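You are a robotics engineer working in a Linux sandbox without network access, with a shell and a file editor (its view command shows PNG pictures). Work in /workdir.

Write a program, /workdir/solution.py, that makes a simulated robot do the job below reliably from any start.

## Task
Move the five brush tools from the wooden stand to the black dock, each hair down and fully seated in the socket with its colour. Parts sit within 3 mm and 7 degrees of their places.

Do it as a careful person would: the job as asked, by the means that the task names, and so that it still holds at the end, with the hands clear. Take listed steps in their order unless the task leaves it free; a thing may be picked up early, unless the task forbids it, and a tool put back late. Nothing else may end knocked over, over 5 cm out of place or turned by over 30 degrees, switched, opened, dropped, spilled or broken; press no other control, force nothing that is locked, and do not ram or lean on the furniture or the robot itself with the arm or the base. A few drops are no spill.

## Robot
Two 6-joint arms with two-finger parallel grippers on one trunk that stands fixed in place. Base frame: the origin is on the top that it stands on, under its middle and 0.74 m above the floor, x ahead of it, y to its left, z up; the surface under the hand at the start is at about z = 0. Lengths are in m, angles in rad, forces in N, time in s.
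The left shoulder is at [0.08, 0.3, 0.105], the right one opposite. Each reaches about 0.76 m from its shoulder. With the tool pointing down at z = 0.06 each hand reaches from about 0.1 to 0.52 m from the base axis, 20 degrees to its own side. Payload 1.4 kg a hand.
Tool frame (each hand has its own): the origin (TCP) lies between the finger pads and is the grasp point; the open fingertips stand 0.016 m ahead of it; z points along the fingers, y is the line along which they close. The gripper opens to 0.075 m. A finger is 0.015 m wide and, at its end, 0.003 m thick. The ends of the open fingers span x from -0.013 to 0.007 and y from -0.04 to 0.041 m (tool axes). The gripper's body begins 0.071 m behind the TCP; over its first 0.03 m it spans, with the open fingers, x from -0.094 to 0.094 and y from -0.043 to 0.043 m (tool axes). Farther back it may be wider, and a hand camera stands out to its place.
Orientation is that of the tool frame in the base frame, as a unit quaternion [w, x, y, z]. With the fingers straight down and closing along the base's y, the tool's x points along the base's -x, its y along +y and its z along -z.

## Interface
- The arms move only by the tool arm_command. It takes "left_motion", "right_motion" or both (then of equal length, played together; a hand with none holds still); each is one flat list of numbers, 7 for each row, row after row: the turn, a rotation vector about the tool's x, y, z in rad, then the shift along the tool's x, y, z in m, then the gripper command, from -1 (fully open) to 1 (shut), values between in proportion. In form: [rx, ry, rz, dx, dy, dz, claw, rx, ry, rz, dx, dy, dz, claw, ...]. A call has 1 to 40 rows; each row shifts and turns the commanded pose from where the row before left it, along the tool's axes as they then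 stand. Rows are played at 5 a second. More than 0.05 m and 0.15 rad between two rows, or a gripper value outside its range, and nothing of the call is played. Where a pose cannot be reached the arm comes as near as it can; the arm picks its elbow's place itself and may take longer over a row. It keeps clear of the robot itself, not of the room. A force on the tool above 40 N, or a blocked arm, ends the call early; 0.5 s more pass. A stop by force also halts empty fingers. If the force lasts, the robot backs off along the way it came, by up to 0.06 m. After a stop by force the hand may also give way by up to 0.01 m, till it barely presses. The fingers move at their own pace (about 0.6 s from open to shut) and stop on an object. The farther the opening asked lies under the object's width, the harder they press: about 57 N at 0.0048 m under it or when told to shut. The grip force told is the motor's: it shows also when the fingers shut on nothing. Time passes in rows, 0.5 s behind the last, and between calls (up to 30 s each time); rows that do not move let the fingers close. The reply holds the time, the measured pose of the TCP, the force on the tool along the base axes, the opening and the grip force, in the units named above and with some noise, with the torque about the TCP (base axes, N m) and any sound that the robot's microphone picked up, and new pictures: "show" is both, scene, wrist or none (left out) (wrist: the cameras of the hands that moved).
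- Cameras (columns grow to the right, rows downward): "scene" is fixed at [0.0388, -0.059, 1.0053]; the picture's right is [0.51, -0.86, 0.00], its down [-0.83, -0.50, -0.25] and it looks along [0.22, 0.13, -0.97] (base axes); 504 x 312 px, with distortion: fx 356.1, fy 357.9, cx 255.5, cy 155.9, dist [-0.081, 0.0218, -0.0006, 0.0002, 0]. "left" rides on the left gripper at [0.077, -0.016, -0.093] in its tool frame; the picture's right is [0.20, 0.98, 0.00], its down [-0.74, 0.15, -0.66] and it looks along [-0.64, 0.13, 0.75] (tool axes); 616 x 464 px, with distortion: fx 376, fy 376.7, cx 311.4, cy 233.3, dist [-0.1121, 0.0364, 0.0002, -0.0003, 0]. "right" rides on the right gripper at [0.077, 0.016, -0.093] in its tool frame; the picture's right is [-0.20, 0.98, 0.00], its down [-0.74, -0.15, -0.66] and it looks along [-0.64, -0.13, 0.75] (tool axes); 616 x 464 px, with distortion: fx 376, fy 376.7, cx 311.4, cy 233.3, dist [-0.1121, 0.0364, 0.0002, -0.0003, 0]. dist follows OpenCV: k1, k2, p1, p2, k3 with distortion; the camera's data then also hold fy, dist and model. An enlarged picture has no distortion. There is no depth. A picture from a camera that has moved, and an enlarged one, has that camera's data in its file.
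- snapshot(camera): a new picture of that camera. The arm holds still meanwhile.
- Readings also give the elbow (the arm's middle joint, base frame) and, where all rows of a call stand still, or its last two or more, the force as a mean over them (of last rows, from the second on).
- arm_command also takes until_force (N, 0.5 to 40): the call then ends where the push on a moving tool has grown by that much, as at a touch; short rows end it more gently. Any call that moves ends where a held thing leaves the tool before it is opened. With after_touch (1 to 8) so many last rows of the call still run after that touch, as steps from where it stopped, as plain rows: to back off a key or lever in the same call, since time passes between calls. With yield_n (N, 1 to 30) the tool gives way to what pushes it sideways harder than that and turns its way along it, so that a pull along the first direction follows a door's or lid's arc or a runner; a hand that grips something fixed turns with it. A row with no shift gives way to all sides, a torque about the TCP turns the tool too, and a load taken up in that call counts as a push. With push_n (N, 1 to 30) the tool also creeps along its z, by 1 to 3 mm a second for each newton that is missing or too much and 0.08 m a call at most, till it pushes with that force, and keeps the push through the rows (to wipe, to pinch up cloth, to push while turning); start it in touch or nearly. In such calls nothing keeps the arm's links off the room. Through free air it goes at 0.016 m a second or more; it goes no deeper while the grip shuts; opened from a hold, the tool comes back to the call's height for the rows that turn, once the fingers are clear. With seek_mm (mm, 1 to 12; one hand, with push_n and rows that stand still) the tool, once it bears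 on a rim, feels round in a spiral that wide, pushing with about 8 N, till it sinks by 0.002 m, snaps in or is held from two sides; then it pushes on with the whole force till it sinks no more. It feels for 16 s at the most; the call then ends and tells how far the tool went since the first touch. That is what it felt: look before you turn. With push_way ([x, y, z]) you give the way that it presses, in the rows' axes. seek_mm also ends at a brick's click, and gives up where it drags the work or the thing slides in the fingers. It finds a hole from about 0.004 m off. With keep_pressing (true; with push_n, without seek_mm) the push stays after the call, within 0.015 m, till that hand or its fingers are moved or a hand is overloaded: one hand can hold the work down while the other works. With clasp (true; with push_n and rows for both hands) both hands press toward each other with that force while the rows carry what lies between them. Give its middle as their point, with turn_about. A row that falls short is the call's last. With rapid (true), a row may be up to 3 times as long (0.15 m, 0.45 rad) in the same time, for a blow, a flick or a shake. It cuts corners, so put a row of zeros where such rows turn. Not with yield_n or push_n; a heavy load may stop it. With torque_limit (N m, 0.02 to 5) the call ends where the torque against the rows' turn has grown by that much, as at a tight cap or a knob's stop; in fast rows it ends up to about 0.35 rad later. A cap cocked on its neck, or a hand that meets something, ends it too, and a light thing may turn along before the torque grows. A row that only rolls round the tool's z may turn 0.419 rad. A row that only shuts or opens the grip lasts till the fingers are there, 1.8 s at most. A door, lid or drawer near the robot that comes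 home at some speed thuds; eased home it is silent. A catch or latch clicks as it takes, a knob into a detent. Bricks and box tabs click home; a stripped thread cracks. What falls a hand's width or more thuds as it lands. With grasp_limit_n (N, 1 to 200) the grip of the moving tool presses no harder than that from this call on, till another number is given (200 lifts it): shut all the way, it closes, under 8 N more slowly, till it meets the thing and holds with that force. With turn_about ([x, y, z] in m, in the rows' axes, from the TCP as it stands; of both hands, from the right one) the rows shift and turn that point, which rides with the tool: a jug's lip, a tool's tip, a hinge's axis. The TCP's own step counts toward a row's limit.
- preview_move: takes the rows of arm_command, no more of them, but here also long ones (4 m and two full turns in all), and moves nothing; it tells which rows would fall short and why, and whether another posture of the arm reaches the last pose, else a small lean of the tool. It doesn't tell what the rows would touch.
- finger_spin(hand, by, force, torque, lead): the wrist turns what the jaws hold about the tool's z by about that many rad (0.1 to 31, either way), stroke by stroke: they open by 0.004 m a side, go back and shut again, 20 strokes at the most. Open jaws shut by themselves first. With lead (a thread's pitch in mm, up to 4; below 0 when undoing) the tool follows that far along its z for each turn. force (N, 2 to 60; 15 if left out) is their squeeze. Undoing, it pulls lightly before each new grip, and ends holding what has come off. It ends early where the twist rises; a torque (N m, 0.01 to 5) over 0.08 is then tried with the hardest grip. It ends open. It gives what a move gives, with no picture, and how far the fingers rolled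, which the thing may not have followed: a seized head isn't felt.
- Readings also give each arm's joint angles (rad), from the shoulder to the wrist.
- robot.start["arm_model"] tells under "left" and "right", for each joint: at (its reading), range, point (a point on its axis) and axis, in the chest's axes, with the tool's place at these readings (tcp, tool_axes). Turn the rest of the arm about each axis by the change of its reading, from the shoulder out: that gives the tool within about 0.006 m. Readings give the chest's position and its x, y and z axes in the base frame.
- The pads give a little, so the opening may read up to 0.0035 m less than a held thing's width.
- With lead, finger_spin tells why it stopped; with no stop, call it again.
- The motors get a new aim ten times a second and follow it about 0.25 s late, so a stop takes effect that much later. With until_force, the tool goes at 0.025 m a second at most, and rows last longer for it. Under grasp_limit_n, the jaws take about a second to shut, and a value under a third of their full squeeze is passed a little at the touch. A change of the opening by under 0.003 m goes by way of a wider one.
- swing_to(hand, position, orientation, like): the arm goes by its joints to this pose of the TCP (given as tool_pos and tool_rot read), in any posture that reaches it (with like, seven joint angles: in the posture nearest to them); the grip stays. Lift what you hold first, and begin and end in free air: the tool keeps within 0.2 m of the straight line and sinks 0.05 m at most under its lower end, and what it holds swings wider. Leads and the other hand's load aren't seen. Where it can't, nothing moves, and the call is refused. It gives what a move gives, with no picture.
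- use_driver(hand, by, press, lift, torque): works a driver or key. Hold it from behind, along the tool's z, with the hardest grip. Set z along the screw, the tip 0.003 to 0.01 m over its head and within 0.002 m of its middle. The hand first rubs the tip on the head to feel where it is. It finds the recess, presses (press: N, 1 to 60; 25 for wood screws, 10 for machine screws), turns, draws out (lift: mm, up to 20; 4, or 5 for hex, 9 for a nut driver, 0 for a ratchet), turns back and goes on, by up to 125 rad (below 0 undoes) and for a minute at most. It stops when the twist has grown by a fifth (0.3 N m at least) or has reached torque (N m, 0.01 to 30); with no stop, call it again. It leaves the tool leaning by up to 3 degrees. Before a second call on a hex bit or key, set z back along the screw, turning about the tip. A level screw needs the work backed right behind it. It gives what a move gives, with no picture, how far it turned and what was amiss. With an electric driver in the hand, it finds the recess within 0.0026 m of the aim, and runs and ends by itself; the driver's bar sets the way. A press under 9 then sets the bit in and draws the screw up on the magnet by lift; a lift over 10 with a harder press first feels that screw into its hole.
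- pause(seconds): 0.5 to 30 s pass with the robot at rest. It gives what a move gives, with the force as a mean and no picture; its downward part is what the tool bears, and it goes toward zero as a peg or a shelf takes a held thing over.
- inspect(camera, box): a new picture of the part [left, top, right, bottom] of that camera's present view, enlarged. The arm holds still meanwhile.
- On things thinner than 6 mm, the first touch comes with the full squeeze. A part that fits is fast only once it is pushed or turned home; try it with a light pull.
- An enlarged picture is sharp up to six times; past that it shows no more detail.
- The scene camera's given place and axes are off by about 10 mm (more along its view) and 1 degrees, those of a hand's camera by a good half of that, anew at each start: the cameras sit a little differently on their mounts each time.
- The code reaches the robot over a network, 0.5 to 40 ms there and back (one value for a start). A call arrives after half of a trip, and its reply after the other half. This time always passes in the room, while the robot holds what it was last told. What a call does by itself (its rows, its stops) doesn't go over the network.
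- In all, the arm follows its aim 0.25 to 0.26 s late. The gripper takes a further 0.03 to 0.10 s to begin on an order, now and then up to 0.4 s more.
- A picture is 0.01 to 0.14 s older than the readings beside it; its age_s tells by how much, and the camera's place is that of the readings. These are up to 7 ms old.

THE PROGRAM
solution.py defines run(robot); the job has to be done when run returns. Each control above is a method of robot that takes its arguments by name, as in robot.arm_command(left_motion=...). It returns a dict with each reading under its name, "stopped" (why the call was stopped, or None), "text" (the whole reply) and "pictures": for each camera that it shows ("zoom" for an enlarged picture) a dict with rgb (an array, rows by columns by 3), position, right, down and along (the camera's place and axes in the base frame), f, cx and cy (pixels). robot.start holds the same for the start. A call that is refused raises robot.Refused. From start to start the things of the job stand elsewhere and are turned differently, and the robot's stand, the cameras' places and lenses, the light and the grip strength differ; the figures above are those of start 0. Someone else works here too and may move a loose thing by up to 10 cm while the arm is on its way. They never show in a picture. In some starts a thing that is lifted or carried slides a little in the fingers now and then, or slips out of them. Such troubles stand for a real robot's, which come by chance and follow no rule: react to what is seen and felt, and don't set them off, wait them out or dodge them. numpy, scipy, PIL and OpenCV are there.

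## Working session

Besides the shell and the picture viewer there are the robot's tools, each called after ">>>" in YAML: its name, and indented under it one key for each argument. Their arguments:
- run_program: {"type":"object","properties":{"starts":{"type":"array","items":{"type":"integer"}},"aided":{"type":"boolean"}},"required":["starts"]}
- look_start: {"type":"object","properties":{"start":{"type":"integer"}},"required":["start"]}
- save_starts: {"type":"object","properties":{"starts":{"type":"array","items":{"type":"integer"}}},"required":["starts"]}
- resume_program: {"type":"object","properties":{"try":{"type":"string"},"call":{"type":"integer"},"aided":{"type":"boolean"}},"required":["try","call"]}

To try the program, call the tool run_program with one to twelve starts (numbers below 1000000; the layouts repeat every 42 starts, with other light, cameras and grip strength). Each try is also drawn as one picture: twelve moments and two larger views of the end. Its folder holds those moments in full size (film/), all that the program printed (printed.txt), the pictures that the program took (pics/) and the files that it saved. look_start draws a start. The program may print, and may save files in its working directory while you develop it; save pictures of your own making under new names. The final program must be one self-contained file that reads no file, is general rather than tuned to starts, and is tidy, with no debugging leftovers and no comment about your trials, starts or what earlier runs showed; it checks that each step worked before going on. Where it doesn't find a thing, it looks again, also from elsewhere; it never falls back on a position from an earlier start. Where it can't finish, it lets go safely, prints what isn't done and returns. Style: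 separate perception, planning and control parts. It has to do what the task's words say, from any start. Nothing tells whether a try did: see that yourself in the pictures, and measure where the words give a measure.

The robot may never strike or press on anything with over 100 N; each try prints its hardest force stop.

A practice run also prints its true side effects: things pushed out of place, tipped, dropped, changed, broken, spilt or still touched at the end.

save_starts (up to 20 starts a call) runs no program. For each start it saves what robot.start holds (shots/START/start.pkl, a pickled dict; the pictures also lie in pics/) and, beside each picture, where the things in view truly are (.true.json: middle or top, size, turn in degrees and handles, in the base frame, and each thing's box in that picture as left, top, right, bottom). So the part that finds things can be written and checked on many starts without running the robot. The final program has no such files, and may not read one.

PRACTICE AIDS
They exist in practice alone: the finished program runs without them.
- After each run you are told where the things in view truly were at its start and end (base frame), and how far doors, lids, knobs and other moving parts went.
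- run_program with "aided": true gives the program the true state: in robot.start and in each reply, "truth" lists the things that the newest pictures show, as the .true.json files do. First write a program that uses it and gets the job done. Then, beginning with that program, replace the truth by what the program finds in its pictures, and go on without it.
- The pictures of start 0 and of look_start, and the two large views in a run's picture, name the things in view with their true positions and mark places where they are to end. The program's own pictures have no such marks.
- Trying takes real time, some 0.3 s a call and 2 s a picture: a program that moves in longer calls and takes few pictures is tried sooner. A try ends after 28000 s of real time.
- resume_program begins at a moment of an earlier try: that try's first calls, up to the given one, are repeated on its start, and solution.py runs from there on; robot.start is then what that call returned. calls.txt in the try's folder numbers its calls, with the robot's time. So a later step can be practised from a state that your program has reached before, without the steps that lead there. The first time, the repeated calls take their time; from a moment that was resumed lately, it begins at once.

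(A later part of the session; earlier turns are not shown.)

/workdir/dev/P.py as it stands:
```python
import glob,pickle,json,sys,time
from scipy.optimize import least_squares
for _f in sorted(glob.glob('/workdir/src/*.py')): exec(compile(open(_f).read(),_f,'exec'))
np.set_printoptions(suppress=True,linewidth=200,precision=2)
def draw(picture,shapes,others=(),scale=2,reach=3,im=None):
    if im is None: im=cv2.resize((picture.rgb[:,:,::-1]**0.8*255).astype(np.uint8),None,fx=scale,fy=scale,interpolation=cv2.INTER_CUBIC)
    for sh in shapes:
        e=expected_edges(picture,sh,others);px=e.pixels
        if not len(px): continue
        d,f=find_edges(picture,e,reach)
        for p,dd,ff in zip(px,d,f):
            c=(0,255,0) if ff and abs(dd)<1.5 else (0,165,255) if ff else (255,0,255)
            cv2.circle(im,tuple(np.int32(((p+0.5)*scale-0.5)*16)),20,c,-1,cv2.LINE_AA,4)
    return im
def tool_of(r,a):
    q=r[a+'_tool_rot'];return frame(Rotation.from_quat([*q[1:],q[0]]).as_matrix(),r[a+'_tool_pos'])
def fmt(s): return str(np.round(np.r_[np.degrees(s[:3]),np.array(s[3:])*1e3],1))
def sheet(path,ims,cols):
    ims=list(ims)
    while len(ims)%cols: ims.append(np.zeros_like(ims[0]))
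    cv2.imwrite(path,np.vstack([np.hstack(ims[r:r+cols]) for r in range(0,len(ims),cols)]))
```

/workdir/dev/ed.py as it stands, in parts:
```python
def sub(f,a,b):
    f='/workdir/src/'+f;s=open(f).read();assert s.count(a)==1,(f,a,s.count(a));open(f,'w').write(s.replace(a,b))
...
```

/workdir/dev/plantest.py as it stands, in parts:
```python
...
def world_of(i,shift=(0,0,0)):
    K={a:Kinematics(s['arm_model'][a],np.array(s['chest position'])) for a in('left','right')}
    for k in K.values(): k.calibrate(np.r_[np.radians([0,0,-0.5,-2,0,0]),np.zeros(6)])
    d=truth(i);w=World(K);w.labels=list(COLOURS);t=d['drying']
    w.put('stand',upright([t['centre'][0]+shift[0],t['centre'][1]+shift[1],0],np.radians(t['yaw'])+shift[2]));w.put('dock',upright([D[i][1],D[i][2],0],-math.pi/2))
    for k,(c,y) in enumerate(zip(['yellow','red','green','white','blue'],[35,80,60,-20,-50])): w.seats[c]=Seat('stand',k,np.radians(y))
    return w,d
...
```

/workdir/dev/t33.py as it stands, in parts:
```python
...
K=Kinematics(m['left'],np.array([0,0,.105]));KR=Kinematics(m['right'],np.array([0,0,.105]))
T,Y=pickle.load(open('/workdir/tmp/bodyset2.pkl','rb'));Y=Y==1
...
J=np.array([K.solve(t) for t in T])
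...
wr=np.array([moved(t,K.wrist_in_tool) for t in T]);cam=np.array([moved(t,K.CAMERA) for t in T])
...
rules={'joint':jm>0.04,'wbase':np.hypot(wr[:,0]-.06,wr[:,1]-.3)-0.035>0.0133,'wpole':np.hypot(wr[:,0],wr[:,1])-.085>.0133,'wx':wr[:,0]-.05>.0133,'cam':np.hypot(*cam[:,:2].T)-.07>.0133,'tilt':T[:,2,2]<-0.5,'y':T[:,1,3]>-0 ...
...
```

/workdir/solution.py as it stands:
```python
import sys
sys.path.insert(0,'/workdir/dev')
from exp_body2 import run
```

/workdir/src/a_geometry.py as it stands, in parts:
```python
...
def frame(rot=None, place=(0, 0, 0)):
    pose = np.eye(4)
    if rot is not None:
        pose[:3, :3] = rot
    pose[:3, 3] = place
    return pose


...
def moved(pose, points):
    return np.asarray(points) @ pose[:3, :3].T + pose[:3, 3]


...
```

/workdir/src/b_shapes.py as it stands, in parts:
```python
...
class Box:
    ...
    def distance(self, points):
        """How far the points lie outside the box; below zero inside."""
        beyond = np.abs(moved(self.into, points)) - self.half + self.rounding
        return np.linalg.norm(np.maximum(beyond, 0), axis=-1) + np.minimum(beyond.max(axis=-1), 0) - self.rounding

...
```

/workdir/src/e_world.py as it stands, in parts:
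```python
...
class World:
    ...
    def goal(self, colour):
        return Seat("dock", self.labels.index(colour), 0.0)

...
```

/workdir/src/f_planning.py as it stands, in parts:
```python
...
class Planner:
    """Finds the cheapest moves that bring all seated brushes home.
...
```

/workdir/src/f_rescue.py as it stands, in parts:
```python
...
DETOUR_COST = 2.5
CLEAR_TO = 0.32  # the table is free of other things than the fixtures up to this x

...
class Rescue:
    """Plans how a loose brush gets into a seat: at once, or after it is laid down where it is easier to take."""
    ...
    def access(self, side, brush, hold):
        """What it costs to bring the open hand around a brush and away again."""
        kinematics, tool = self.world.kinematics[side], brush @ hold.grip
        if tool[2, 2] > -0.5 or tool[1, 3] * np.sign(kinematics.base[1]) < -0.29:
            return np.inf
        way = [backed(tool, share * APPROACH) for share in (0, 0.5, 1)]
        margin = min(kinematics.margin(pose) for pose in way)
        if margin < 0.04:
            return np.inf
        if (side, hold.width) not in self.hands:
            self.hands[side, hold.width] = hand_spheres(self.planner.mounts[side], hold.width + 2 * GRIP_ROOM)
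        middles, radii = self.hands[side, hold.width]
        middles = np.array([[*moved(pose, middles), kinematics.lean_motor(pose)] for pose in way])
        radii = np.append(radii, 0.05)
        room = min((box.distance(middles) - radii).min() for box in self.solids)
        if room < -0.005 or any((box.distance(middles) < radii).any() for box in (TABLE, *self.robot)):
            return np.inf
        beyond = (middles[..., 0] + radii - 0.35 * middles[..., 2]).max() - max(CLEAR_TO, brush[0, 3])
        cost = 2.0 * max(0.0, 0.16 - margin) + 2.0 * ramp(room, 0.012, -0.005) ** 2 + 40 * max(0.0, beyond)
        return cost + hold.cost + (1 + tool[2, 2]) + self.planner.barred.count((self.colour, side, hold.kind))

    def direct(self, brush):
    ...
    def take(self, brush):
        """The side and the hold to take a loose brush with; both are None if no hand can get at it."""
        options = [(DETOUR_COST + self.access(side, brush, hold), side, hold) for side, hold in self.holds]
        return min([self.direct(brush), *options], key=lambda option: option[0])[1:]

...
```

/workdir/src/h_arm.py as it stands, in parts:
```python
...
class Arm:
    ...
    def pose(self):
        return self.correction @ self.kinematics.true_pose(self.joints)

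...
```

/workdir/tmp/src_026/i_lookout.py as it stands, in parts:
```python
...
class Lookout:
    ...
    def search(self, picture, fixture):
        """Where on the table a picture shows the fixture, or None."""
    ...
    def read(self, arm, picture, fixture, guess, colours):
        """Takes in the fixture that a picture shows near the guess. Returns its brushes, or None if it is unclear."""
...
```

View /workdir/tmp/map.png

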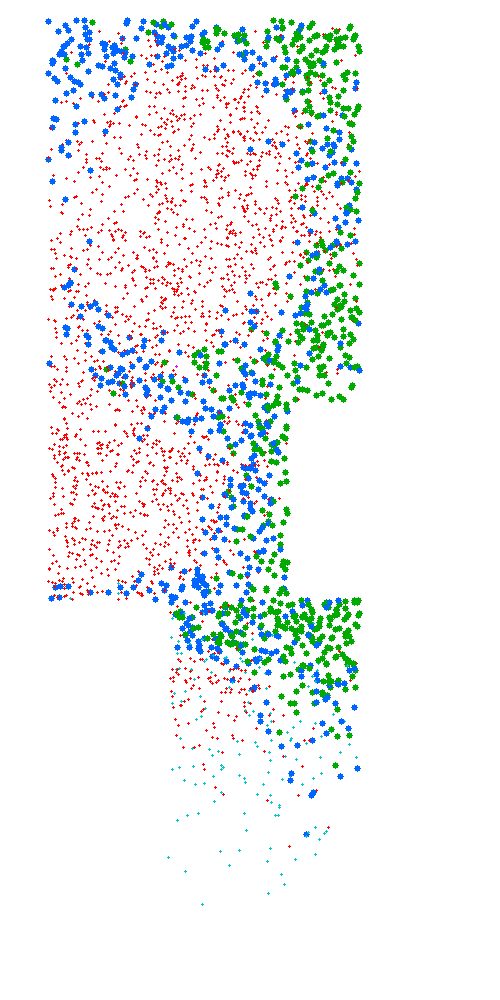

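```bash
cd /workdir && cat dev/exp_rescue.py | head -70; grep -h -E "FOUND|TAKE " runs/029_start18/dbg.txt runs/029_start25/dbg.txt | cut -c1-260; cat dev/t29.py; cat dev/t30.py
```

```text
"""Practice only: the full job, with each brush let go once somewhere along its first carry."""
import dbg,P
from P import *
DONE=set();thread=P.Job.thread;COUNT=2
def dropping(job,arm,seat):
    w=job.world
    if arm.colour not in DONE and len(DONE)<COUNT:
        DONE.add(arm.colour);rng=np.random.default_rng(int(abs(w.state[24])*1e6))
        if len(DONE)>1 or rng.random()<0.7:
            end=before_seat(arm.kinematics,w.seat_pose(seat),inverse(arm.load),HOVER+0.004,w.boxes(seat.fixture))
            start,arm.correction=arm.pose,np.eye(4);way=air_way(arm.kinematics,start,end,arm.tip,*arm.spheres())
            arm.follow(way[:rng.integers(1,len(way)+1)]);dbg.log('PRACTICE DROP',arm.colour);arm.work_fingers(0.05);arm.work_fingers(0)
    thread(job,arm,seat)
P.Job.thread=dropping
run=dbg.run
[82 206] FOUND True ([0.114, -0.246, 0.014], 'axis', [-0.29, 0.96, -0.0], 'xz 0.00') [([0.118, -0.255, 0.014], 90, -161.0)]
[82 206] TAKE None None
[168 379] FOUND True ([0.112, -0.245, 0.014], 'axis', [-0.32, 0.95, -0.0], 'xz 0.00') [([0.118, -0.255, 0.014], 90, -161.0)]
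[168 379] TAKE None None
[128 431] FOUND True ([0.031, 0.189, 0.014], 'axis', [0.36, -0.93, 0.0], 'xz -0.00') [([0.023, 0.201, 0.014], 90, -159.0)]
[128 431] TAKE None None
[160 528] FOUND True ([0.174, -0.006, 0.018], 'axis', [-0.99, -0.12, -0.0], 'xz -1.00') [([0.18, 0.001, 0.018], 90, -173.0)]
[160 528] TAKE left ('deep', 100, 'w 0.028 cost 0.02')
[184 601] FOUND True ([0.299, 0.327, 0.018], 'axis', [-0.45, 0.89, 0.0], 'xz 1.00') [([0.297, 0.321, 0.018], 90, 119.0)]
[184 601] TAKE left ('deep', 50, 'w 0.028 cost 0.23')
[329 868] FOUND True ([0.029, 0.187, 0.014], 'axis', [0.38, -0.93, -0.0], 'xz -0.00') [([0.023, 0.201, 0.014], 90, -159.0)]
[329 868] TAKE None None
from plantest import *
w,d=world_of(18)
for c in COLOURS: w.seats[c]=w.goal(c)
del w.seats['blue'];R=Rescue(Planner(w,MOUNTS,[]),'blue');print(len(R.holds),w.pose('dock')[:2,3])
for x,y in((0.205,-0.265),(0.148,-0.258),(0.15,-0.31),(0.25,-0.3),(0.13,-0.2)):
  out=[]
  for yaw in range(0,360,30):
    b=frame(Rotation.from_euler("zyz",(0,np.pi/2,np.radians(yaw))).as_matrix(),(x,y,0.018));t0=time.time()
    if min(s_.distance(moved(b,SPINE)).min() for s_ in R.solids+R.robot)<0: out.append('-');continue
    s_,h=R.take(b);out.append('NONE' if h is None else '%s%s%.1f'%(s_[0].upper(),h.kind[0],R.access(s_,b,h)))
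  print(x,y,*out,'%.1fs'%(time.time()-t0))
from P import *
np.set_printoptions(precision=3)
R=pickle.load(open(f'/workdir/runs/{sys.argv[1]}/rec.pkl','rb'))
for n in map(int,sys.argv[2:]):
    name,k,r=R[n];print(n,name,[(x['name'][:6],x['centre'],x['tilt'],x['yaw']) for x in r.get('truth',[])],[(a,r[a+'_wrist_force'],r[a+'_tool_pos']) for a in MOUNTS if a+'_tool_pos' in r],[l for l in r['text'].split('\n') if 'reach' in l])
```

```bash
cd /workdir && cat > dev/t34.py <<'EOF'
from P import *
import re,os
pts=[]
for f in sorted(glob.glob('/workdir/runs/0*/dbg.txt')):
    seen=set();prev=''
    L=open(f).read().split('\n');practice=any('PRACTICE' in l for l in L)
    for l in L:
        m=re.search(r'FOUND True.*\[\(\[([-\d.]+), ([-\d.]+), ([-\d.]+)\], (\d+)',l)
        if m:
            p=tuple(float(x) for x in m.groups())
            if p not in seen: seen.add(p);pts.append((*p,practice,f.split('/')[3]))
print(len(pts))
im=np.full((1000,700,3),255,np.uint8)
f=lambda p:(int((p[0]+0.1)*1000),int((0.5-p[1])*1000))
for s in(-1,1): cv2.circle(im,f((0.06,s*0.3)),50,(0,0,0));cv2.rectangle(im,f((0.025,s*0.19)),f((0.1,s*0.41)),(0,0,0))
cv2.circle(im,f((0,0)),40,(0,0,0));cv2.line(im,f((0.32,-.5)),f((0.32,.5)),(200,200,200))
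for p in pts: cv2.circle(im,f(p),4,(255,0,0) if p[4] else (0,0,255),-1 if p[2]<0.05 else 1)
cv2.imwrite('/workdir/tmp/map.png',im)
print([p for p in pts if not p[4]])
EOF
cd dev; python t34.py
```

```text
48
[(0.222, -0.209, 0.014, 90.0, False, '028_start40'), (0.118, -0.255, 0.014, 90.0, False, '029_start18')]
```

View /workdir/tmp/map.png

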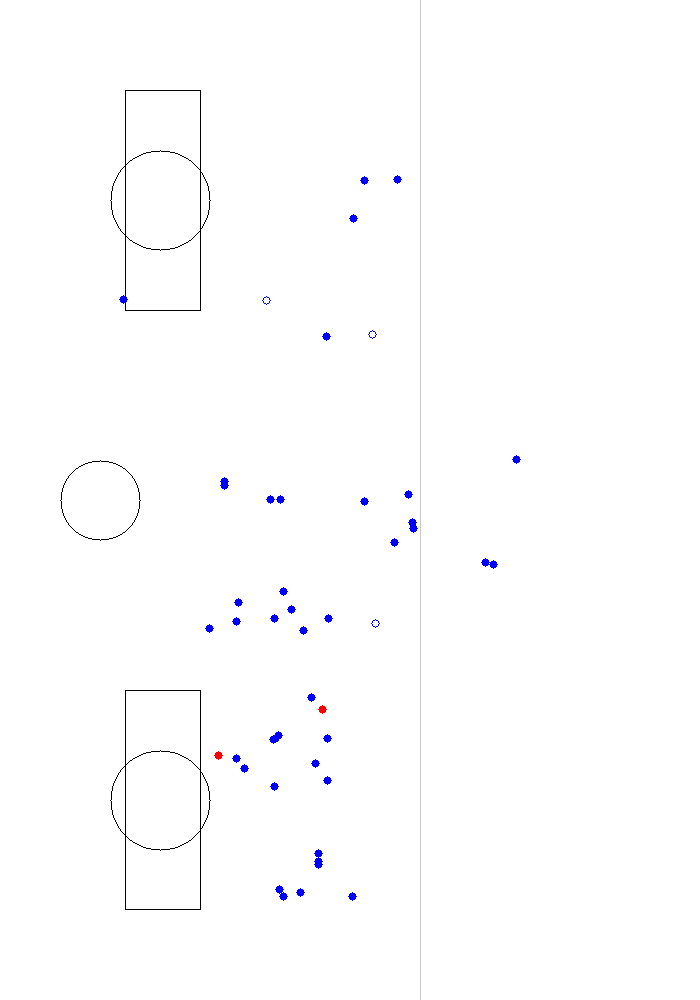

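```bash
cd /workdir/dev && export OMP_NUM_THREADS=1 OPENBLAS_NUM_THREADS=1 && cat >> t33.py <<'EOF'
print('-----')
base=rules['joint']&rules['wbase']&rules['wpole']&rules['cam']&rules['tilt']
pen=-np.minimum(rb,rm)
names=['pole','lfoot','lbase','lsh','rfoot','rbase','rsh']
for i,n in enumerate(names):
    rest=base&(np.delete(pen,i,0).max(0)<pen[i].clip(0))
    print(n,[(round(lo*1e3),int((rest&~Y&(pen[i]>lo)&(pen[i]<=lo+.005)).sum()),int((rest&Y&(pen[i]>lo)&(pen[i]<=lo+.005)).sum())) for lo in np.arange(-0.005,0.04,0.005)])
def segd(p):
    a=K.base[:2];d=p[:,:2]-a;s=np.clip(-(a*d).sum(1)/(d*d).sum(1),0,1);return np.linalg.norm(a+s[:,None]*d,axis=1)
sd=segd(wr);fr=base&(pen.max(0)<0)
print('seg',[(round(lo*1e3),int((fr&~Y&(sd>lo)&(sd<=lo+.01)).sum()),int((fr&Y&(sd>lo)&(sd<=lo+.01)).sum())) for lo in np.arange(0,0.15,0.01)])
for i in np.flatnonzero(fr&Y)[:30]: print(T[i,:3,3],wr[i],J[i],sd[i].round(3))
EOF
python t33.py | sed -n '/-----/,$p'
```

```text
-----
pole [(-5, 22, 5), (0, 27, 7), (5, 31, 8), (10, 22, 16), (15, 21, 20), (20, 7, 20), (25, 9, 22), (30, 2, 24), (35, 3, 17)]
lfoot [(-5, 38, 5), (0, 36, 8), (5, 16, 21), (10, 15, 27), (15, 4, 28), (20, 1, 45), (25, 0, 32), (30, 0, 38), (35, 0, 16)]
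lbase [(-5, 1, 0), (0, 1, 0), (5, 0, 0), (10, 0, 1), (15, 0, 1), (20, 0, 0), (25, 0, 2), (30, 0, 2), (35, 0, 2)]
lsh [(-5, 36, 8), (0, 40, 7), (5, 26, 13), (10, 20, 18), (15, 22, 31), (20, 6, 43), (25, 5, 51), (30, 1, 46), (35, 0, 67)]
rfoot [(-5, 13, 1), (0, 11, 2), (5, 7, 12), (10, 6, 8), (15, 0, 16), (20, 0, 19), (25, 0, 15), (30, 0, 10), (35, 0, 12)]
rbase [(-5, 2, 3), (0, 1, 0), (5, 1, 4), (10, 0, 0), (15, 0, 1), (20, 0, 2), (25, 0, 1), (30, 0, 0), (35, 0, 0)]
rsh [(-5, 7, 1), (0, 6, 1), (5, 14, 2), (10, 6, 6), (15, 1, 5), (20, 6, 4), (25, 0, 10), (30, 2, 11), (35, 1, 8)]
seg [(0, 1, 1), (10, 1, 0), (20, 5, 0), (30, 3, 0), (40, 5, 2), (50, 2, 2), (60, 6, 1), (70, 9, 0), (80, 11, 0), (90, 18, 0), (100, 22, 0), (110, 24, 0), (120, 27, 1), (130, 31, 1), (140, 34, 6)]
[ 0.11  -0.139  0.033] [ 0.055 -0.156  0.195] [ 1.582  0.789  1.108  1.286  1.646 -1.333] 0.057
[0.002 0.122 0.032] [-0.143  0.088  0.117] [ 2.335  0.514  1.995  1.358  1.934 -0.558] 0.164
[0.008 0.129 0.023] [-0.138  0.147  0.114] [ 2.483  0.369  2.226  1.179  2.039 -0.808] 0.2
[-0.035  0.209  0.026] [-0.144  0.169  0.153] [ 2.572  0.194  2.233  1.197  1.65  -0.29 ] 0.22
[-0.044  0.116  0.03 ] [-0.106  0.173  0.18 ] [ 2.489 -0.104  2.386  0.974  2.336  1.625] 0.203
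[-0.056  0.102  0.034] [-0.101  0.151  0.193] [ 2.395 -0.159  2.374  0.802  1.737 -1.107] 0.182
[-0.027  0.235  0.035] [-0.169  0.258  0.129] [ 2.959  0.3    2.265  1.296  1.752 -0.425] 0.284
[-0.052  0.13   0.028] [-0.192  0.107  0.125] [2.488 0.545 1.886 1.354 2.052 0.262] 0.202
[-0.035  0.136  0.024] [-0.111  0.163  0.176] [ 2.469 -0.06   2.362  0.942  1.784 -0.898] 0.198
[-0.041  0.236  0.033] [-0.021  0.143  0.177] [ 2.048 -0.124  2.445  1.244  1.468  1.383] 0.144
[-0.057  0.259  0.03 ] [-0.169  0.187  0.139] [ 2.683  0.315  2.17   1.282  1.456 -0.082] 0.242
[-0.037  0.16   0.027] [-0.151  0.086  0.132] [ 2.35   0.474  1.965  1.34   1.726 -0.092] 0.168
[-0.057  0.143  0.031] [-0.13   0.03   0.137] [ 2.184  0.565  1.799  1.436  1.452 -0.33 ] 0.124
[ 0.094 -0.142  0.032] [ 0.065 -0.157  0.201] [ 1.561  0.779  1.105  1.259  1.5   -1.227] 0.063
[-0.06   0.181  0.024] [-0.051  0.136  0.19 ] [ 2.168 -0.224  2.438  0.863  1.44   0.243] 0.146
[-0.047  0.143  0.022] [-0.102  0.184  0.179] [ 2.523 -0.163  2.437  0.914  1.719 -1.238] 0.211
[0.057 0.144 0.035] [0.016 0.166 0.2  ] [ 1.887 -0.484  2.553  1.077  1.586 -1.79 ] 0.167
[-0.039  0.184  0.022] [-0.051  0.14   0.188] [ 2.18  -0.21   2.435  0.933  1.585  0.403] 0.15
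[-0.009  0.459  0.026] [0.058 0.425 0.18 ] [-1.585 -0.591  2.685  0.914  1.725 -1.892] 0.306
[-0.034  0.173  0.024] [-0.075  0.209  0.187] [ 2.548 -0.316  2.513  1.065  1.626 -1.714] 0.222
[-0.017  0.132  0.027] [-0.046  0.159  0.194] [ 2.219 -0.322  2.489  0.928  1.551 -1.487] 0.166
[0.129 0.461 0.023] [0.059 0.435 0.178] [-1.581 -0.503  2.655  0.933  1.387  1.967] 0.306
[-0.032  0.096  0.032] [-0.151  0.091  0.156] [2.362 0.358 1.991 1.246 2.279 0.997] 0.171
[-0.027  0.17   0.034] [-0.076  0.115  0.189] [ 2.203 -0.015  2.266  1.086  1.53  -0.316] 0.137
[ 0.054 -0.114  0.023] [ 0.034 -0.15   0.19 ] [ 1.629  0.81   1.094  1.389  1.424 -1.291] 0.043
[-0.054  0.223  0.033] [-0.15   0.262  0.17 ] [ 2.961  0.106  2.287  1.404  1.651 -1.897] 0.284
[-0.018  0.188  0.03 ] [-0.114  0.169  0.171] [ 2.498  0.047  2.305  1.216  1.596 -1.046] 0.204
[-0.053  0.119  0.032] [-0.061  0.211  0.177] [ 2.509 -0.537  2.699  0.58   1.806 -1.277] 0.22
[-0.023  0.121  0.033] [-0.084  0.201  0.172] [ 2.539 -0.352  2.608  0.639  2.332  0.477] 0.218
[-0.053  0.163  0.022] [-0.131  0.218  0.164] [ 2.738 -0.059  2.418  0.941  1.87  -0.9  ] 0.252
```

```bash
cd /workdir/dev && export OMP_NUM_THREADS=1 OPENBLAS_NUM_THREADS=1 && cp -r ../src ../tmp/src_030 && cat ed.py && cat > /tmp/e.py <<'EOF'
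from ed import *
sub('f_rescue','''        if room < -0.005 or any((box.distance(middles) < radii).any() for box in (TABLE, *self.robot)):
            return np.inf
''','''        body = np.min([box.distance(middles) - radii for box in self.robot], axis=(0, 1))
        if room < -0.005 or body.min() < -BODY_BAND or body[0] < -0.005 or (TABLE.distance(middles) < radii).any():
            return np.inf
''')
sub('f_rescue','''+ 40 * max(0.0, beyond)
        return cost + hold.cost''','''+ 40 * max(0.0, beyond)
        cost += 1000 * max(0.0, -body.min())
        return cost + hold.cost''')
sub('f_rescue','''CLEAR_TO =''','''BODY_BAND = 0.015  # so far inside its boxes the robot may still let a hand come
CLEAR_TO =''')
EOF
python - < /tmp/e.py; cat > t35.py <<'EOF'
from plantest import *
w,d=world_of(18)
for c in COLOURS: w.seats[c]=w.goal(c)
del w.seats['blue'];R=Rescue(Planner(w,MOUNTS,[]),'blue');print(len(R.holds),w.pose('dock')[:2,3])
def lying(p,ax):
    return frame(Rotation.from_euler("zyz",(np.pi/2,np.pi/2,np.arctan2(ax[1],ax[0]))).as_matrix(),p)
for b in (lying((0.114,-0.246,0.014),(-.29,.96)),lying((0.031,0.189,0.014),(.36,-.93))):
    s_,h=R.take(b);print('NONE' if h is None else '%s %s %.1f'%(s_[0].upper(),h.kind,R.access(s_,b,h)),None if h is None else (b@h.grip)[:3].round(3))
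for x,y in((0.148,-0.258),(0.15,-0.31),(0.13,-0.26),(0.13,-0.2),(0.14,0.3),(0.06,0.15),(0.08,0)):
  out=[]
  for yaw in range(0,360,30):
    b=frame(Rotation.from_euler("zyz",(0,np.pi/2,np.radians(yaw))).as_matrix(),(x,y,0.018));t0=time.time()
    if min(s_.distance(moved(b,SPINE)).min() for s_ in R.solids+R.robot)<-0.005: out.append('-');continue
    s_,h=R.take(b);out.append('NONE' if h is None else '%s%s%.1f'%(s_[0].upper(),h.kind[0],R.access(s_,b,h)))
  print(x,y,*out,'%.1fs'%(time.time()-t0))
EOF
python t35.py
```

```text
def sub(f,a,b):
    f='/workdir/src/'+f;s=open(f).read();assert s.count(a)==1,(f,a,s.count(a));open(f,'w').write(s.replace(a,b))
def between(f,a,b,new):
    f='/workdir/src/'+f;s=open(f).read();i=s.index(a);j=len(s) if b is None else s.index(b,i+1);open(f,'w').write(s[:i]+new+s[j:])
8524 [ 0.33 -0.31]
NONE None
NONE None
0.148 -0.258 - - Ld0.2 Ls1.3 Rf2.1 Lf0.9 Lf1.0 Lf0.9 Lf2.3 Lf0.9 Lf0.9 - 0.0s
0.15 -0.31 - - Ls1.0 Ls1.5 Rf0.9 Rf2.2 Rf3.6 Rf3.6 Rf2.4 NONE Rd0.3 - 0.0s
0.13 -0.26 - - - NONE Lf1.9 - - - Lf3.3 Lf1.0 - - 0.0s
0.13 -0.2 - - - Ls0.7 Lf0.8 Rf0.8 - - Rf0.8 Lf0.8 Ls2.6 Rd1.4 0.2s
0.14 0.3 - - Rf3.1 NONE NONE NONE - Lf2.3 Lf1.0 NONE Rs5.9 - 0.0s
0.06 0.15 Ls0.7 Rf2.4 Lf2.4 - Lf0.7 Lf0.7 Ls0.7 Ls0.8 - - - Ld0.0 0.2s
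0.08 0 - - Ls1.0 Rf0.8 Rf2.3 - - - Lf2.1 Rf0.8 Rs1.0 - 0.0sTraceback (most recent call last):
  File "<stdin>", line 2, in <module>
  File "/workdir/dev/ed.py", line 2, in sub
    f='/workdir/src/'+f;s=open(f).read();assert s.count(a)==1,(f,a,s.count(a));open(f,'w').write(s.replace(a,b))
                          ~~~~^^^
FileNotFoundError: [Errno 2] No such file or directory: '/workdir/src/f_rescue'
```

```bash
cd /workdir/dev && export OMP_NUM_THREADS=1 OPENBLAS_NUM_THREADS=1 && sed -i "s/'f_rescue'/'f_rescue.py'/" /tmp/e.py && python - < /tmp/e.py; python t35.py
```

```text
8524 [ 0.33 -0.31]
NONE None
R shallow 8.9 [[ 0.12 -0.9  -0.42  0.04]
 [-0.77 -0.35  0.53  0.16]
 [-0.62  0.26 -0.74  0.03]]
0.148 -0.258 - - Ld0.2 Ls1.3 Rf2.1 Lf0.9 Lf1.0 Lf0.9 Lf2.3 Lf0.9 Lf0.9 - 0.0s
0.15 -0.31 - - Ls1.0 Ls1.5 Rf0.9 Rf2.2 Rf3.6 Rf3.6 Rf2.4 NONE Rd0.3 - 0.0s
0.13 -0.26 - - - Ls7.6 Lf1.9 - - - Lf3.3 Lf1.0 - - 0.0s
0.13 -0.2 - - - Ls0.7 Lf0.8 Rf0.8 - - Rf0.8 Lf0.8 Ls1.3 Rd1.4 0.3s
0.14 0.3 - - Rf2.8 Rf4.3 Rf17.6 Lf9.0 - Lf2.3 Lf1.0 Rs4.3 Rs5.9 - 0.0s
0.06 0.15 Ld0.0 Lf2.2 Lf2.4 - Lf0.7 Lf0.7 Ld0.1 Ls0.8 - - - Ld0.0 0.3s
0.08 0 - - Ls1.0 Rf0.8 Rf2.3 - - - Lf2.1 Rf0.8 Rs1.0 - 0.0s
```

```bash
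cd /workdir/dev && export OMP_NUM_THREADS=1 OPENBLAS_NUM_THREADS=1 && cat waytest.py && (python waytest.py 0 21 > ../tmp/w1.txt & python waytest.py 21 42 > ../tmp/w2.txt; wait); tail -n 12 ../tmp/w1.txt ../tmp/w2.txt
```

```text
"""Offline: all travels of the nominal job plus looks, checked for reach and clearance."""
from plantest import *
from multiprocessing import Pool
class Rob:
    start=s;Refused=KeyError
def one(i):
    w,d=world_of(i);arms={a:Arm(Rob,a) for a in MOUNTS};rng=np.random.default_rng(i);bad=[];stats=[]
    at={a:park_pose(w.kinematics[a]) for a in MOUNTS}
    def go(a,end,load=None,tag=''):
        k=w.kinematics[a];mid,r=hand_spheres(MOUNTS[a],0.05);tip=FINGERTIPS if load is None else moved(load,(0,0,-BRUSH_DROP))
        if end is None: bad.append(tag+' none');return
        way=air_way(k,at[a],end,tip,mid,r);m=min(k.margin(p) for p in way)
        if m<-0.01: bad.append(tag+' reach %.2f'%m)
        else:
            cm=[k.pose_at(k.joints_for(p)) for p in [at[a]]+way];C=[c for p,q in zip(cm,cm[1:]) for c in by_joints(k,p,q)]
            S=np.array([moved(k.true_pose(k.solve(c)),mid) for c in C]);W=np.array([moved(c,k.wrist_in_tool) for c in C])
            pole=(np.hypot(S[...,0],S[...,1])-r).min();sh=np.hypot(S[:,0,0]-k.base[0],S[:,0,1]-k.base[1]).min()
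            oth=(np.hypot(S[...,0]-k.base[0],S[...,1]+k.base[1])-r).min();sol=min((b.distance(S[2:-4])-r).min() for b in w.solids()) if len(S)>7 else 1
            leaf=(leaf_dist(d,S.reshape(-1,3))-np.tile(r,len(S))).min()
            stats.append((pole,sh,k.wrist_room(W[:,0],W[:,1]).min(),oth,sol,leaf,-len(C)))
            if pole<0.035 or sh<0.04 or leaf<0.0: bad.append(tag+' pole %.3f sh %.3f leaf %.3f'%(pole,sh,leaf))
        at[a]=end
    def look(pts,c,tag):
        a='left' if pts[:,1].mean()>0 else 'right';p=next(itertools.islice(viewpoints(w.kinematics[a],arms[a].view(),pts,FINGERTIPS,()),c,None),None)
        o=OTHER[a];go(o,park_pose(w.kinematics[o]),tag='park')
        if p is not None: go(a,p,tag=tag)
    if 'random' in sys.argv:
        pl=Planner(w,MOUNTS,[]);ok=np.argwhere(np.isfinite(pl.costs[:10]))
        for si,gi in ok[rng.integers(len(ok),size=25)]:
            a,q,t=pl.grips[gi];g=grip_pose(q,t);k=w.kinematics[a];sp=w.seat_pose(pl.seats[si])
            if rng.random()<.4: go(a,park_pose(k),tag='park')
            held=rng.random()<.5
            go(a,before_seat(k,sp,g,HOVER+.004 if held else 0.06),inverse(g) if held else None,'%s s%d q%d t%d'%(a,si,q,np.degrees(t)));at[a]=over_seat(k,sp,g,HOVER)
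        return i,True,0,np.min(stats,axis=0),bad
    for f in('stand','dock'): look(fixture_points(f,w.pose(f)),rng.integers(2),f)
    for _ in range(15):
        m=Planner(w,MOUNTS,[]).next_move()
        if m is None: break
        k=w.kinematics[m.side];o=OTHER[m.side];go(o,park_pose(w.kinematics[o]),tag='park');src=w.seat_pose(w.seats[m.colour])
        go(m.side,before_seat(k,src,m.grip,0.06),tag='pick');at[m.side]=over_seat(k,src,m.grip,HOVER);del w.seats[m.colour]
        go(m.side,before_seat(k,w.seat_pose(m.target),m.grip,HOVER+0.004,w.boxes(m.target.fixture)),inverse(m.grip),'place');w.seats[m.colour]=m.target
        at[m.side]=over_seat(k,w.seat_pose(m.target),m.grip,0.03)
        if len(sys.argv)>3: look(*looks_around((*rng.normal((0.28,-0.05),(0.11,0.17)),0.02),0.04)[rng.integers(3)],'look')
    return i,all(map(w.is_home,COLOURS)),_,np.min(stats,axis=0),bad
if __name__=='__main__':
    np.set_printoptions(precision=3)
    R=Pool(2).map(one,range(int(sys.argv[1]),int(sys.argv[2])),1)
    for r in R:
        if r[4] or not r[1]: print(*r)
    print('moves',np.mean([r[2] for r in R]),'min',np.min([r[3] for r in R],axis=0))
==> ../tmp/w1.txt <==
moves 5.571428571428571 min [  0.045   0.049   0.026   0.086   0.015   0.093 -47.   ]

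==> ../tmp/w2.txt <==
moves 5.571428571428571 min [  0.043   0.049   0.008   0.14    0.014   0.048 -50.   ]
```

```bash
cd /workdir/dev && cat dbg.py
```

```text
"""Dev wrapper: runs src with logging to dbg.txt, overlays and a record of all replies."""
import P,traceback,functools,os
from P import *
LOG=[];REC=[];CUR={'n':0,'t':0,'pic':None}
def log(*a): LOG.append('[%d %.0f] '%(CUR['n'],CUR['t'])+' '.join(map(str,a)))
class Proxy:
    def __init__(s,r):
        s.r=r;s.start=dict(r.start);s.Refused=r.Refused;s.start['pictures']=dict(s.start.get('pictures',{}))
        for a in('left','right'):
            if a not in s.start['pictures']: s.start['pictures'][a]=r.snapshot(camera=a)['pictures'][a]
        REC.append(('start',{},s.start))
    def __getattr__(s,n):
        def f(**k):
            rep=getattr(s.r,n)(**k);CUR['n']+=1;CUR['t']=rep.get('t',CUR['t']);REC.append((n,k,rep))
            if rep.get('stopped'): log('STOPPED',rep['stopped'])
            snd=[l for l in rep.get('text','').split('\n') if 'sound' in l.lower() or 'hear' in l.lower()]
            if snd: log('SOUND',snd)
            return rep
        return f
def wrap(owner,name,after=None,before=None):
    if not hasattr(owner,name): return
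    f=getattr(owner,name)
    def g(*a,**k):
        if before: before(*a,**k)
        try: r=f(*a,**k)
        except P.Setback as e:
            if not hasattr(e,'logged'): e.logged=1;log('SETBACK in',name,':',e)
            raise
        if after: after(r,*a,**k)
        return r
    setattr(owner,name,g)
def overlay(p,shape,others):
    if not SAVE: return
    p._im=draw(p,[shape],others,1.0,im=getattr(p,'_im',None));cv2.imwrite('o%03d.jpg'%CUR['n'],p._im)
SAVE=True
def a_fix(r,p,shape,guess,others,*a): log('  fixture %.2f %d'%(r.share,r.count),fmt(offset(guess,r.pose)));p._im=None;overlay(p,shape.placed(r.pose),others);FIX.append((CUR['n'],p.pose,p.hidden.astype(bool),shape,guess,others,tuple(r)))
HELD=[];FIX=[]
def a_held(r,p,c,tool,guess,others):
    tr=[(x['centre'],x['tilt']) for x in REC[-1][2].get('truth',[]) if x['name'].startswith(c)]
    log('  held',fmt(offset(tool,r@inverse(guess)@tool)),'lean %.1f'%np.degrees(lean_of(r)),tr)
    HELD.append((CUR['n'],c,inverse(tool)@p.pose,tool,inverse(tool)@guess,CUR.get('G')))
wrap(P.Job,'grasp',after=lambda r,job,arm,*a:CUR.update(G=arm.load))
def a_block(r,p,c,guess,others,*a):
    if not CUR.get('quiet'): log('  block',c,'%.2f %d'%(r.share,r.count),fmt(offset(guess,r.pose)))
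def b_rb(*a): CUR['quiet']=1
def a_rb(r,*a): CUR['quiet']=0;log('  blocks',{c:(int(i),round(np.degrees(f)%180)) for c,(i,f) in r.items()})
def a_play(r,arm,cmds,**k): log('    play',arm.side[0],len(cmds),'z %.4f'%arm.pose[2,3],'lag',fmt(np.r_[offset(arm.command,arm.read_pose)[:3],arm.read_pose[:3,3]-arm.command[:3,3]]),arm.reading('wrist_force'),arm.opening,k or '')
def a_settle(r,arm,pose,point=(0,0,0),*a,**k): log('  settled',np.round((moved(arm.pose,point)-moved(pose,point))*1e3,1),'%.1f'%np.degrees(gap(arm.pose,pose)[1]))
wrap(P,'locate_fixture',a_fix);wrap(P,'locate_held',a_held);wrap(P,'locate_block',a_block);wrap(P,'read_blocks',a_rb,b_rb)
wrap(P,'locate_mount',lambda r,d,m,o:log('  mount %.2f'%r.share,fmt(offset(m,r.pose))))
wrap(P,'search_table',lambda r,*a:log('  table %.2f'%r[0],np.round(r[1][:2,3],3).tolist(),'%.0f'%np.degrees(yaw_of(r[1]))))
wrap(P,'read_labels',lambda r,*a:log('  labels',r))
wrap(P.Planner,'next_move',lambda m,*a:log('MOVE',m and (m.colour,m.side,grip_across(m.grip),round(np.degrees(math.acos(-m.grip[2,2]))),m.target.fixture,int(m.target.index))))
wrap(P.Planner,'refuge',lambda m,*a:a[-1]<0 and log('REFUGE',m))
def pz(b): return b is not None and (np.round(b[:3,3],3).tolist(),'axis',np.round(b[:3,2],2).tolist(),'xz %.2f'%b[2,0])
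def tr_of(c): return [(x['centre'],x['tilt'],x['yaw']) for x in REC[-1][2].get('truth',[]) if x['name'].startswith(c)]
def a_spot(r,ps):
    if r[0]>0.9 or len(ps)>1: log('  spot',len(ps),'%.2f'%r[0],pz(r[1]))
    if len(ps)>1: p=ps[-1].picture;p._im=None;overlay(p,head_shape(CUR.get('c','red')).placed(r[1]),ps[0].others)
wrap(P,'patches_in',lambda r,p,c,*a:CUR.update(c=c));wrap(P,'fit_brush',a_spot);wrap(P.Lookout,'find_loose',lambda r,L,c:log('FOUND',r,r and pz(L.world.loose[c]),tr_of(c)));wrap(P,'locate_loose',lambda r,p,c,*a:log('  loose',np.round(moved(r.pose,(0,0,-.011)),4).tolist(),tr_of(c)))
wrap(P.Rescue,'take',lambda r,R,b:log('TAKE',r[0],r[1] and (r[1].kind,round(np.degrees(tilt_of(r[1].grip))),'w %.3f cost %.2f'%(r[1].width,R.access(r[0],b,r[1])))))
wrap(P.Rescue,'clearing',lambda r,*a:log('CLEARING',pz(r)));wrap(P.Rescue,'way_out',lambda r,*a:log('  way out',np.round(r,3).tolist()))
wrap(P.Arm,'play',a_play);wrap(P.Arm,'settle',a_settle)
for n in('travel','head_for','aim','follow','take_hold'): wrap(P.Arm,n)
for C in(P.Job,P.Lookout):
  for n in dir(C):
    if n[0]!='_' and n not in('patches','take','take_in','over','missing','obstacles','search','clues','step','read','work','planner') and callable(getattr(C,n)): wrap(C,n,before=functools.partial(lambda n,*a,**k:log(n.upper(),*[x for x in a if isinstance(x,(str,int))]),n))
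def run(robot):
    t0=time.time()
    try: P.run(Proxy(robot))
    except BaseException: log(traceback.format_exc());print(traceback.format_exc()[-110:])
    finally:
        open('dbg.txt','w').write('\n'.join(LOG)+'\n')
        for n,k,r in REC:
            for p in r.get('pictures',{}).values(): p['rgb']=np.asarray(p['rgb'],np.uint8)
        pickle.dump(REC,open('rec.pkl','wb'));pickle.dump(HELD,open('held.pkl','wb'));pickle.dump([(*x[:2],np.packbits(x[2]),*x[3:]) for x in FIX],open('fix.pkl','wb'));print('real %.0f s'%(time.time()-t0),'setbacks',sum('SETBACK' in l for l in LOG))
```

```bash
cd /workdir && diff -r src tmp/src_030; cp dev/solution_rescue.py solution.py && cat solution.py; ls /tmp/bash_jobs.* | tail -3; ps aux | grep python | head
```

```text
diff -r src/f_rescue.py tmp/src_030/f_rescue.py
7d6
< BODY_BAND = 0.015  # so far inside its boxes the robot may still let a hand come
63,64c62
<         body = np.min([box.distance(middles) - radii for box in self.robot], axis=(0, 1))
<         if room < -0.005 or body.min() < -BODY_BAND or body[0] < -0.005 or (TABLE.distance(middles) < radii).any():
---
>         if room < -0.005 or any((box.distance(middles) < radii).any() for box in (TABLE, *self.robot)):
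68d65
<         cost += 1000 * max(0.0, -body.min())
import sys
sys.path.insert(0,'/workdir/dev')
from exp_rescue import run
089106747c1c
agent     9189  0.0  0.0   4320  2676 ?        S    07:40   0:00 grep python
```

>>> run_program:
  starts: [19,25,31,32,12,29,35,8]
  aided: true

```text
start 19: the program ran to its end; ended at 1373 s after 524 calls; force stops 0; side effects: none; picture: runs/031_start19/film.png
truly, at the start (base frame, m): yellow brush tool middle [0.187, 0.181, 0.071], turned -28.0 degrees; blue brush tool middle [0.181, 0.052, 0.071], turned -113.0 degrees; red brush tool middle [0.221, 0.114, 0.071], turned 17.0 degrees; white brush tool middle [0.147, 0.119, 0.071], turned -83.0 degrees; green brush tool middle [0.255, 0.047, 0.071], turned -3.0 degrees; leaflet middle [0.515, -0.18, 0.133], turned -92.0 degrees; drying stand middle [0.193, 0.1, 0.041], turned -63.0 degrees
truly, at the end (base frame, m): yellow brush tool middle [0.122, -0.292, 0.014], turned 148.0 degrees; blue brush tool middle [0.275, -0.298, 0.071], turned -90.0 degrees; white brush tool middle [0.135, -0.35, 0.014], turned 98.0 degrees; green brush tool middle [0.275, -0.24, 0.071], turned -90.0 degrees; drying stand middle [0.193, 0.099, 0.041], turned -63.0 degrees; leaflet middle [0.515, -0.18, 0.133], turned -92.0 degrees
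Trying again: the blue brush has slipped out of the fingers
Trying again: the yellow brush has slipped out of the fingers
Trying again: something is in the hand's way
Trying again: something is in the hand's way
Trying again: something is in the hand's way
Trying again: something is in the hand's way
Trying again: something is in the hand's way
Trying again: the white brush has slipped out of the fingers
Trying again: something is in the hand's way
Trying again: the stand is not where it was
Trying again: the white brush has slipped out of the fingers
Trying again: something is in the hand's way
Trying again: the arm cannot go that way
Trying again: the arm cannot go that way
Trying again: the arm cannot go that way
Trying again: the arm cannot go that way
Trying again: the arm cannot go that way
Trying again: the arm cannot go that way
Trying again: the arm cannot go that way
Trying again: the arm cannot go that way
Trying again: the arm cannot go that way
Trying again: the arm cannot go that way
Not in the dock: yellow, white
real 1066 s setbacks 34

start 25: the program ran to its end; ended at 506 s after 235 calls; force stops 0; side effects: none; picture: runs/031_start25/film.png
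truly, at the start (base frame, m): yellow brush tool middle [0.398, 0.177, 0.071], turned -65.0 degrees; blue brush tool middle [0.316, 0.078, 0.071], turned -150.0 degrees; red brush tool middle [0.385, 0.103, 0.071], turned -20.0 degrees; white brush tool middle [0.329, 0.151, 0.071], turned -120.0 degrees; green brush tool middle [0.372, 0.029, 0.071], turned -40.0 degrees; drying stand middle [0.354, 0.109, 0.041], turned -100.0 degrees; leaflet middle [0.607, -0.105, 0.133], turned -75.0 degrees
truly, at the end (base frame, m): yellow brush tool middle [0.275, -0.132, 0.071], turned -89.0 degrees; blue brush tool middle [0.275, -0.248, 0.071], turned -90.0 degrees; red brush tool middle [0.275, -0.074, 0.071], turned -90.0 degrees; white brush tool middle [0.275, -0.306, 0.071], turned -91.0 degrees; green brush tool middle [0.275, -0.19, 0.071], turned -90.0 degrees; drying stand middle [0.354, 0.109, 0.041], turned -100.0 degrees
Trying again: the red brush has slipped out of the fingers
Trying again: the white brush is not where it was
All five brushes are seated in their sockets.
real 492 s setbacks 2

start 31: the program ran to its end; ended at 506 s after 258 calls; force stops 0; side effects: none; picture: runs/031_start31/film.png
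truly, at the start (base frame, m): yellow brush tool middle [0.38, 0.208, 0.071], turned -53.0 degrees; blue brush tool middle [0.321, 0.093, 0.071], turned -138.0 degrees; red brush tool middle [0.383, 0.133, 0.071], turned -8.0 degrees; white brush tool middle [0.318, 0.168, 0.071], turned -108.0 degrees; green brush tool middle [0.386, 0.058, 0.071], turned -28.0 degrees; leaflet middle [0.473, -0.222, 0.133], turned -92.0 degrees; drying stand middle [0.351, 0.132, 0.041], turned -88.0 degrees
truly, at the end (base frame, m): yellow brush tool middle [0.275, -0.182, 0.071], turned -90.0 degrees; blue brush tool middle [0.275, -0.298, 0.071], turned 90.0 degrees; red brush tool middle [0.275, -0.124, 0.071], turned 90.0 degrees; white brush tool middle [0.275, -0.356, 0.071], turned 90.0 degrees; green brush tool middle [0.275, -0.24, 0.071], turned -89.0 degrees; leaflet middle [0.473, -0.222, 0.133], turned -92.0 degrees; drying stand middle [0.351, 0.133, 0.041], turned -88.0 degrees
Trying again: the blue brush has slipped out of the fingers
All five brushes are seated in their sockets.
real 484 s setbacks 1

start 32: the program ran to its end; ended at 574 s after 179 calls; force stops 0; side effects: red tool is still touched; picture: runs/031_start32/film.png
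truly, at the start (base frame, m): yellow brush tool middle [0.203, 0.174, 0.071], turned -32.0 degrees; blue brush tool middle [0.189, 0.046, 0.071], turned -117.0 degrees; red brush tool middle [0.233, 0.105, 0.071], turned 13.0 degrees; white brush tool middle [0.159, 0.115, 0.071], turned -87.0 degrees; green brush tool middle [0.263, 0.036, 0.071], turned -7.0 degrees; leaflet middle [0.464, -0.185, 0.133], turned -77.0 degrees; drying stand middle [0.204, 0.093, 0.041], turned -67.0 degrees
truly, at the end (base frame, m): blue brush tool middle [0.189, 0.046, 0.071], turned -117.0 degrees; red brush tool middle [0.205, -0.416, 0.223], turned -110.0 degrees; white brush tool middle [0.159, 0.115, 0.071], turned -87.0 degrees; green brush tool middle [0.263, 0.037, 0.071], turned -7.0 degrees; leaflet middle [0.464, -0.185, 0.133], turned -77.0 degrees; drying stand middle [0.204, 0.093, 0.041], turned -67.0 degrees
Trying again: the yellow brush has slipped out of the fingers
Trying again: the red brush has slipped out of the fingers
Trying again: there is no room for the red brush
Trying again: there is no room for the red brush
Trying again: there is no room for the red brush
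Trying again: there is no room for the red brush
Trying again: there is no room for the red brush
Trying again: there is no room for the red brush
Trying again: there is no room for the red brush
Trying again: there is no room for the red brush
Trying again: there is no room for the red brush
Trying again: there is no room for the red brush
Not in the dock: red, yellow, green, blue, white
real 495 s setbacks 13

start 12: the program ran to its end; ended at 694 s after 353 calls; force stops 0; side effects: none; picture: runs/031_start12/film.png
truly, at the start (base frame, m): yellow brush tool middle [0.414, 0.203, 0.071], turned -62.0 degrees; blue brush tool middle [0.336, 0.099, 0.071], turned -147.0 degrees; red brush tool middle [0.404, 0.129, 0.071], turned -17.0 degrees; white brush tool middle [0.345, 0.174, 0.071], turned -117.0 degrees; green brush tool middle [0.395, 0.054, 0.071], turned -37.0 degrees; drying stand middle [0.373, 0.133, 0.041], turned -97.0 degrees; leaflet middle [0.633, -0.021, 0.133], turned -69.0 degrees
truly, at the end (base frame, m): yellow brush tool middle [0.325, -0.132, 0.071], turned -91.0 degrees; blue brush tool middle [0.325, -0.248, 0.071], turned -90.0 degrees; red brush tool middle [0.325, -0.074, 0.071], turned 90.0 degrees; white brush tool middle [0.325, -0.306, 0.071], turned 90.0 degrees; green brush tool middle [0.325, -0.19, 0.071], turned 90.0 degrees; drying stand middle [0.373, 0.133, 0.041], turned -97.0 degrees
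Trying again: the yellow brush has slipped out of the fingers
Trying again: the green brush has slipped out of the fingers
Trying again: the green brush has slipped out of the fingers
Trying again: the red brush has slipped out of the fingers
All five brushes are seated in their sockets.
real 623 s setbacks 4

start 29: the program ran to its end; ended at 1131 s after 440 calls; force stops 0; side effects: none; picture: runs/031_start29/film.png
truly, at the start (base frame, m): yellow brush tool middle [0.392, 0.233, 0.071], turned -63.0 degrees; blue brush tool middle [0.313, 0.131, 0.071], turned -148.0 degrees; red brush tool middle [0.382, 0.159, 0.071], turned -18.0 degrees; white brush tool middle [0.324, 0.205, 0.071], turned -118.0 degrees; green brush tool middle [0.371, 0.085, 0.071], turned -38.0 degrees; drying stand middle [0.35, 0.163, 0.041], turned -98.0 degrees; leaflet middle [0.571, -0.028, 0.133], turned -92.0 degrees
truly, at the end (base frame, m): yellow brush tool middle [0.275, -0.132, 0.071], turned 90.0 degrees; blue brush tool middle [0.275, -0.248, 0.071], turned 90.0 degrees; red brush tool middle [0.275, -0.074, 0.071], turned -91.0 degrees; white brush tool middle [0.275, -0.306, 0.071], turned -90.0 degrees; green brush tool middle [0.275, -0.19, 0.071], turned -91.0 degrees; drying stand middle [0.364, 0.165, 0.041], turned -91.0 degrees
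Trying again: the yellow brush has slipped out of the fingers
Trying again: the yellow brush has slipped out of the fingers
Trying again: the yellow brush has slipped out of the fingers
Trying again: something is in the hand's way
Trying again: the blue brush has slipped out of the fingers
Trying again: something is in the hand's way
Trying again: something is in the hand's way
Trying again: the blue brush has slipped out of the fingers
All five brushes are seated in their sockets.
real 987 s setbacks 8

start 35: the program ran to its end; ended at 313 s after 156 calls; force stops 1, the hardest at 53 N; side effects: none; picture: runs/031_start35/film.png
truly, at the start (base frame, m): yellow brush tool middle [0.39, 0.159, 0.071], turned -60.0 degrees; blue brush tool middle [0.317, 0.052, 0.071], turned -145.0 degrees; red brush tool middle [0.384, 0.084, 0.071], turned -15.0 degrees; white brush tool middle [0.323, 0.127, 0.071], turned -115.0 degrees; green brush tool middle [0.378, 0.009, 0.071], turned -35.0 degrees; drying stand middle [0.352, 0.087, 0.041], turned -95.0 degrees; leaflet middle [0.592, -0.066, 0.133], turned -106.0 degrees
truly, at the end (base frame, m): yellow brush tool middle [0.325, -0.232, 0.071], turned -89.0 degrees; blue brush tool middle [0.325, -0.348, 0.071], turned 90.0 degrees; red brush tool middle [0.325, -0.174, 0.071], turned -88.0 degrees; white brush tool middle [0.325, -0.406, 0.071], turned 90.0 degrees; green brush tool middle [0.325, -0.29, 0.071], turned -89.0 degrees; drying stand middle [0.352, 0.087, 0.041], turned -95.0 degrees
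Trying again: the white brush has slipped out of the fingers
Trying again: the white brush is caught on something
All five brushes are seated in their sockets.
real 314 s setbacks 3

start 8: the program ran to its end; ended at 256 s after 143 calls; force stops 0; side effects: none; picture: runs/031_start8/film.png
truly, at the start (base frame, m): yellow brush tool middle [0.272, 0.069, 0.071], turned -92.0 degrees; blue brush tool middle [0.153, 0.018, 0.071], turned -177.0 degrees; red brush tool middle [0.227, 0.009, 0.071], turned -47.0 degrees; white brush tool middle [0.198, 0.078, 0.071], turned -147.0 degrees; green brush tool middle [0.182, -0.051, 0.071], turned -67.0 degrees; leaflet middle [0.542, -0.001, 0.133], turned -92.0 degrees; drying stand middle [0.201, 0.029, 0.041], turned -127.0 degrees
truly, at the end (base frame, m): yellow brush tool middle [0.325, -0.132, 0.071], turned -90.0 degrees; blue brush tool middle [0.325, -0.248, 0.071], turned 90.0 degrees; red brush tool middle [0.325, -0.074, 0.071], turned -89.0 degrees; white brush tool middle [0.325, -0.306, 0.071], turned 90.0 degrees; green brush tool middle [0.325, -0.19, 0.071], turned -90.0 degrees; drying stand middle [0.201, 0.029, 0.041], turned -127.0 degrees
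Trying again: the red brush has slipped out of the fingers
All five brushes are seated in their sockets.
real 251 s setbacks 1
```

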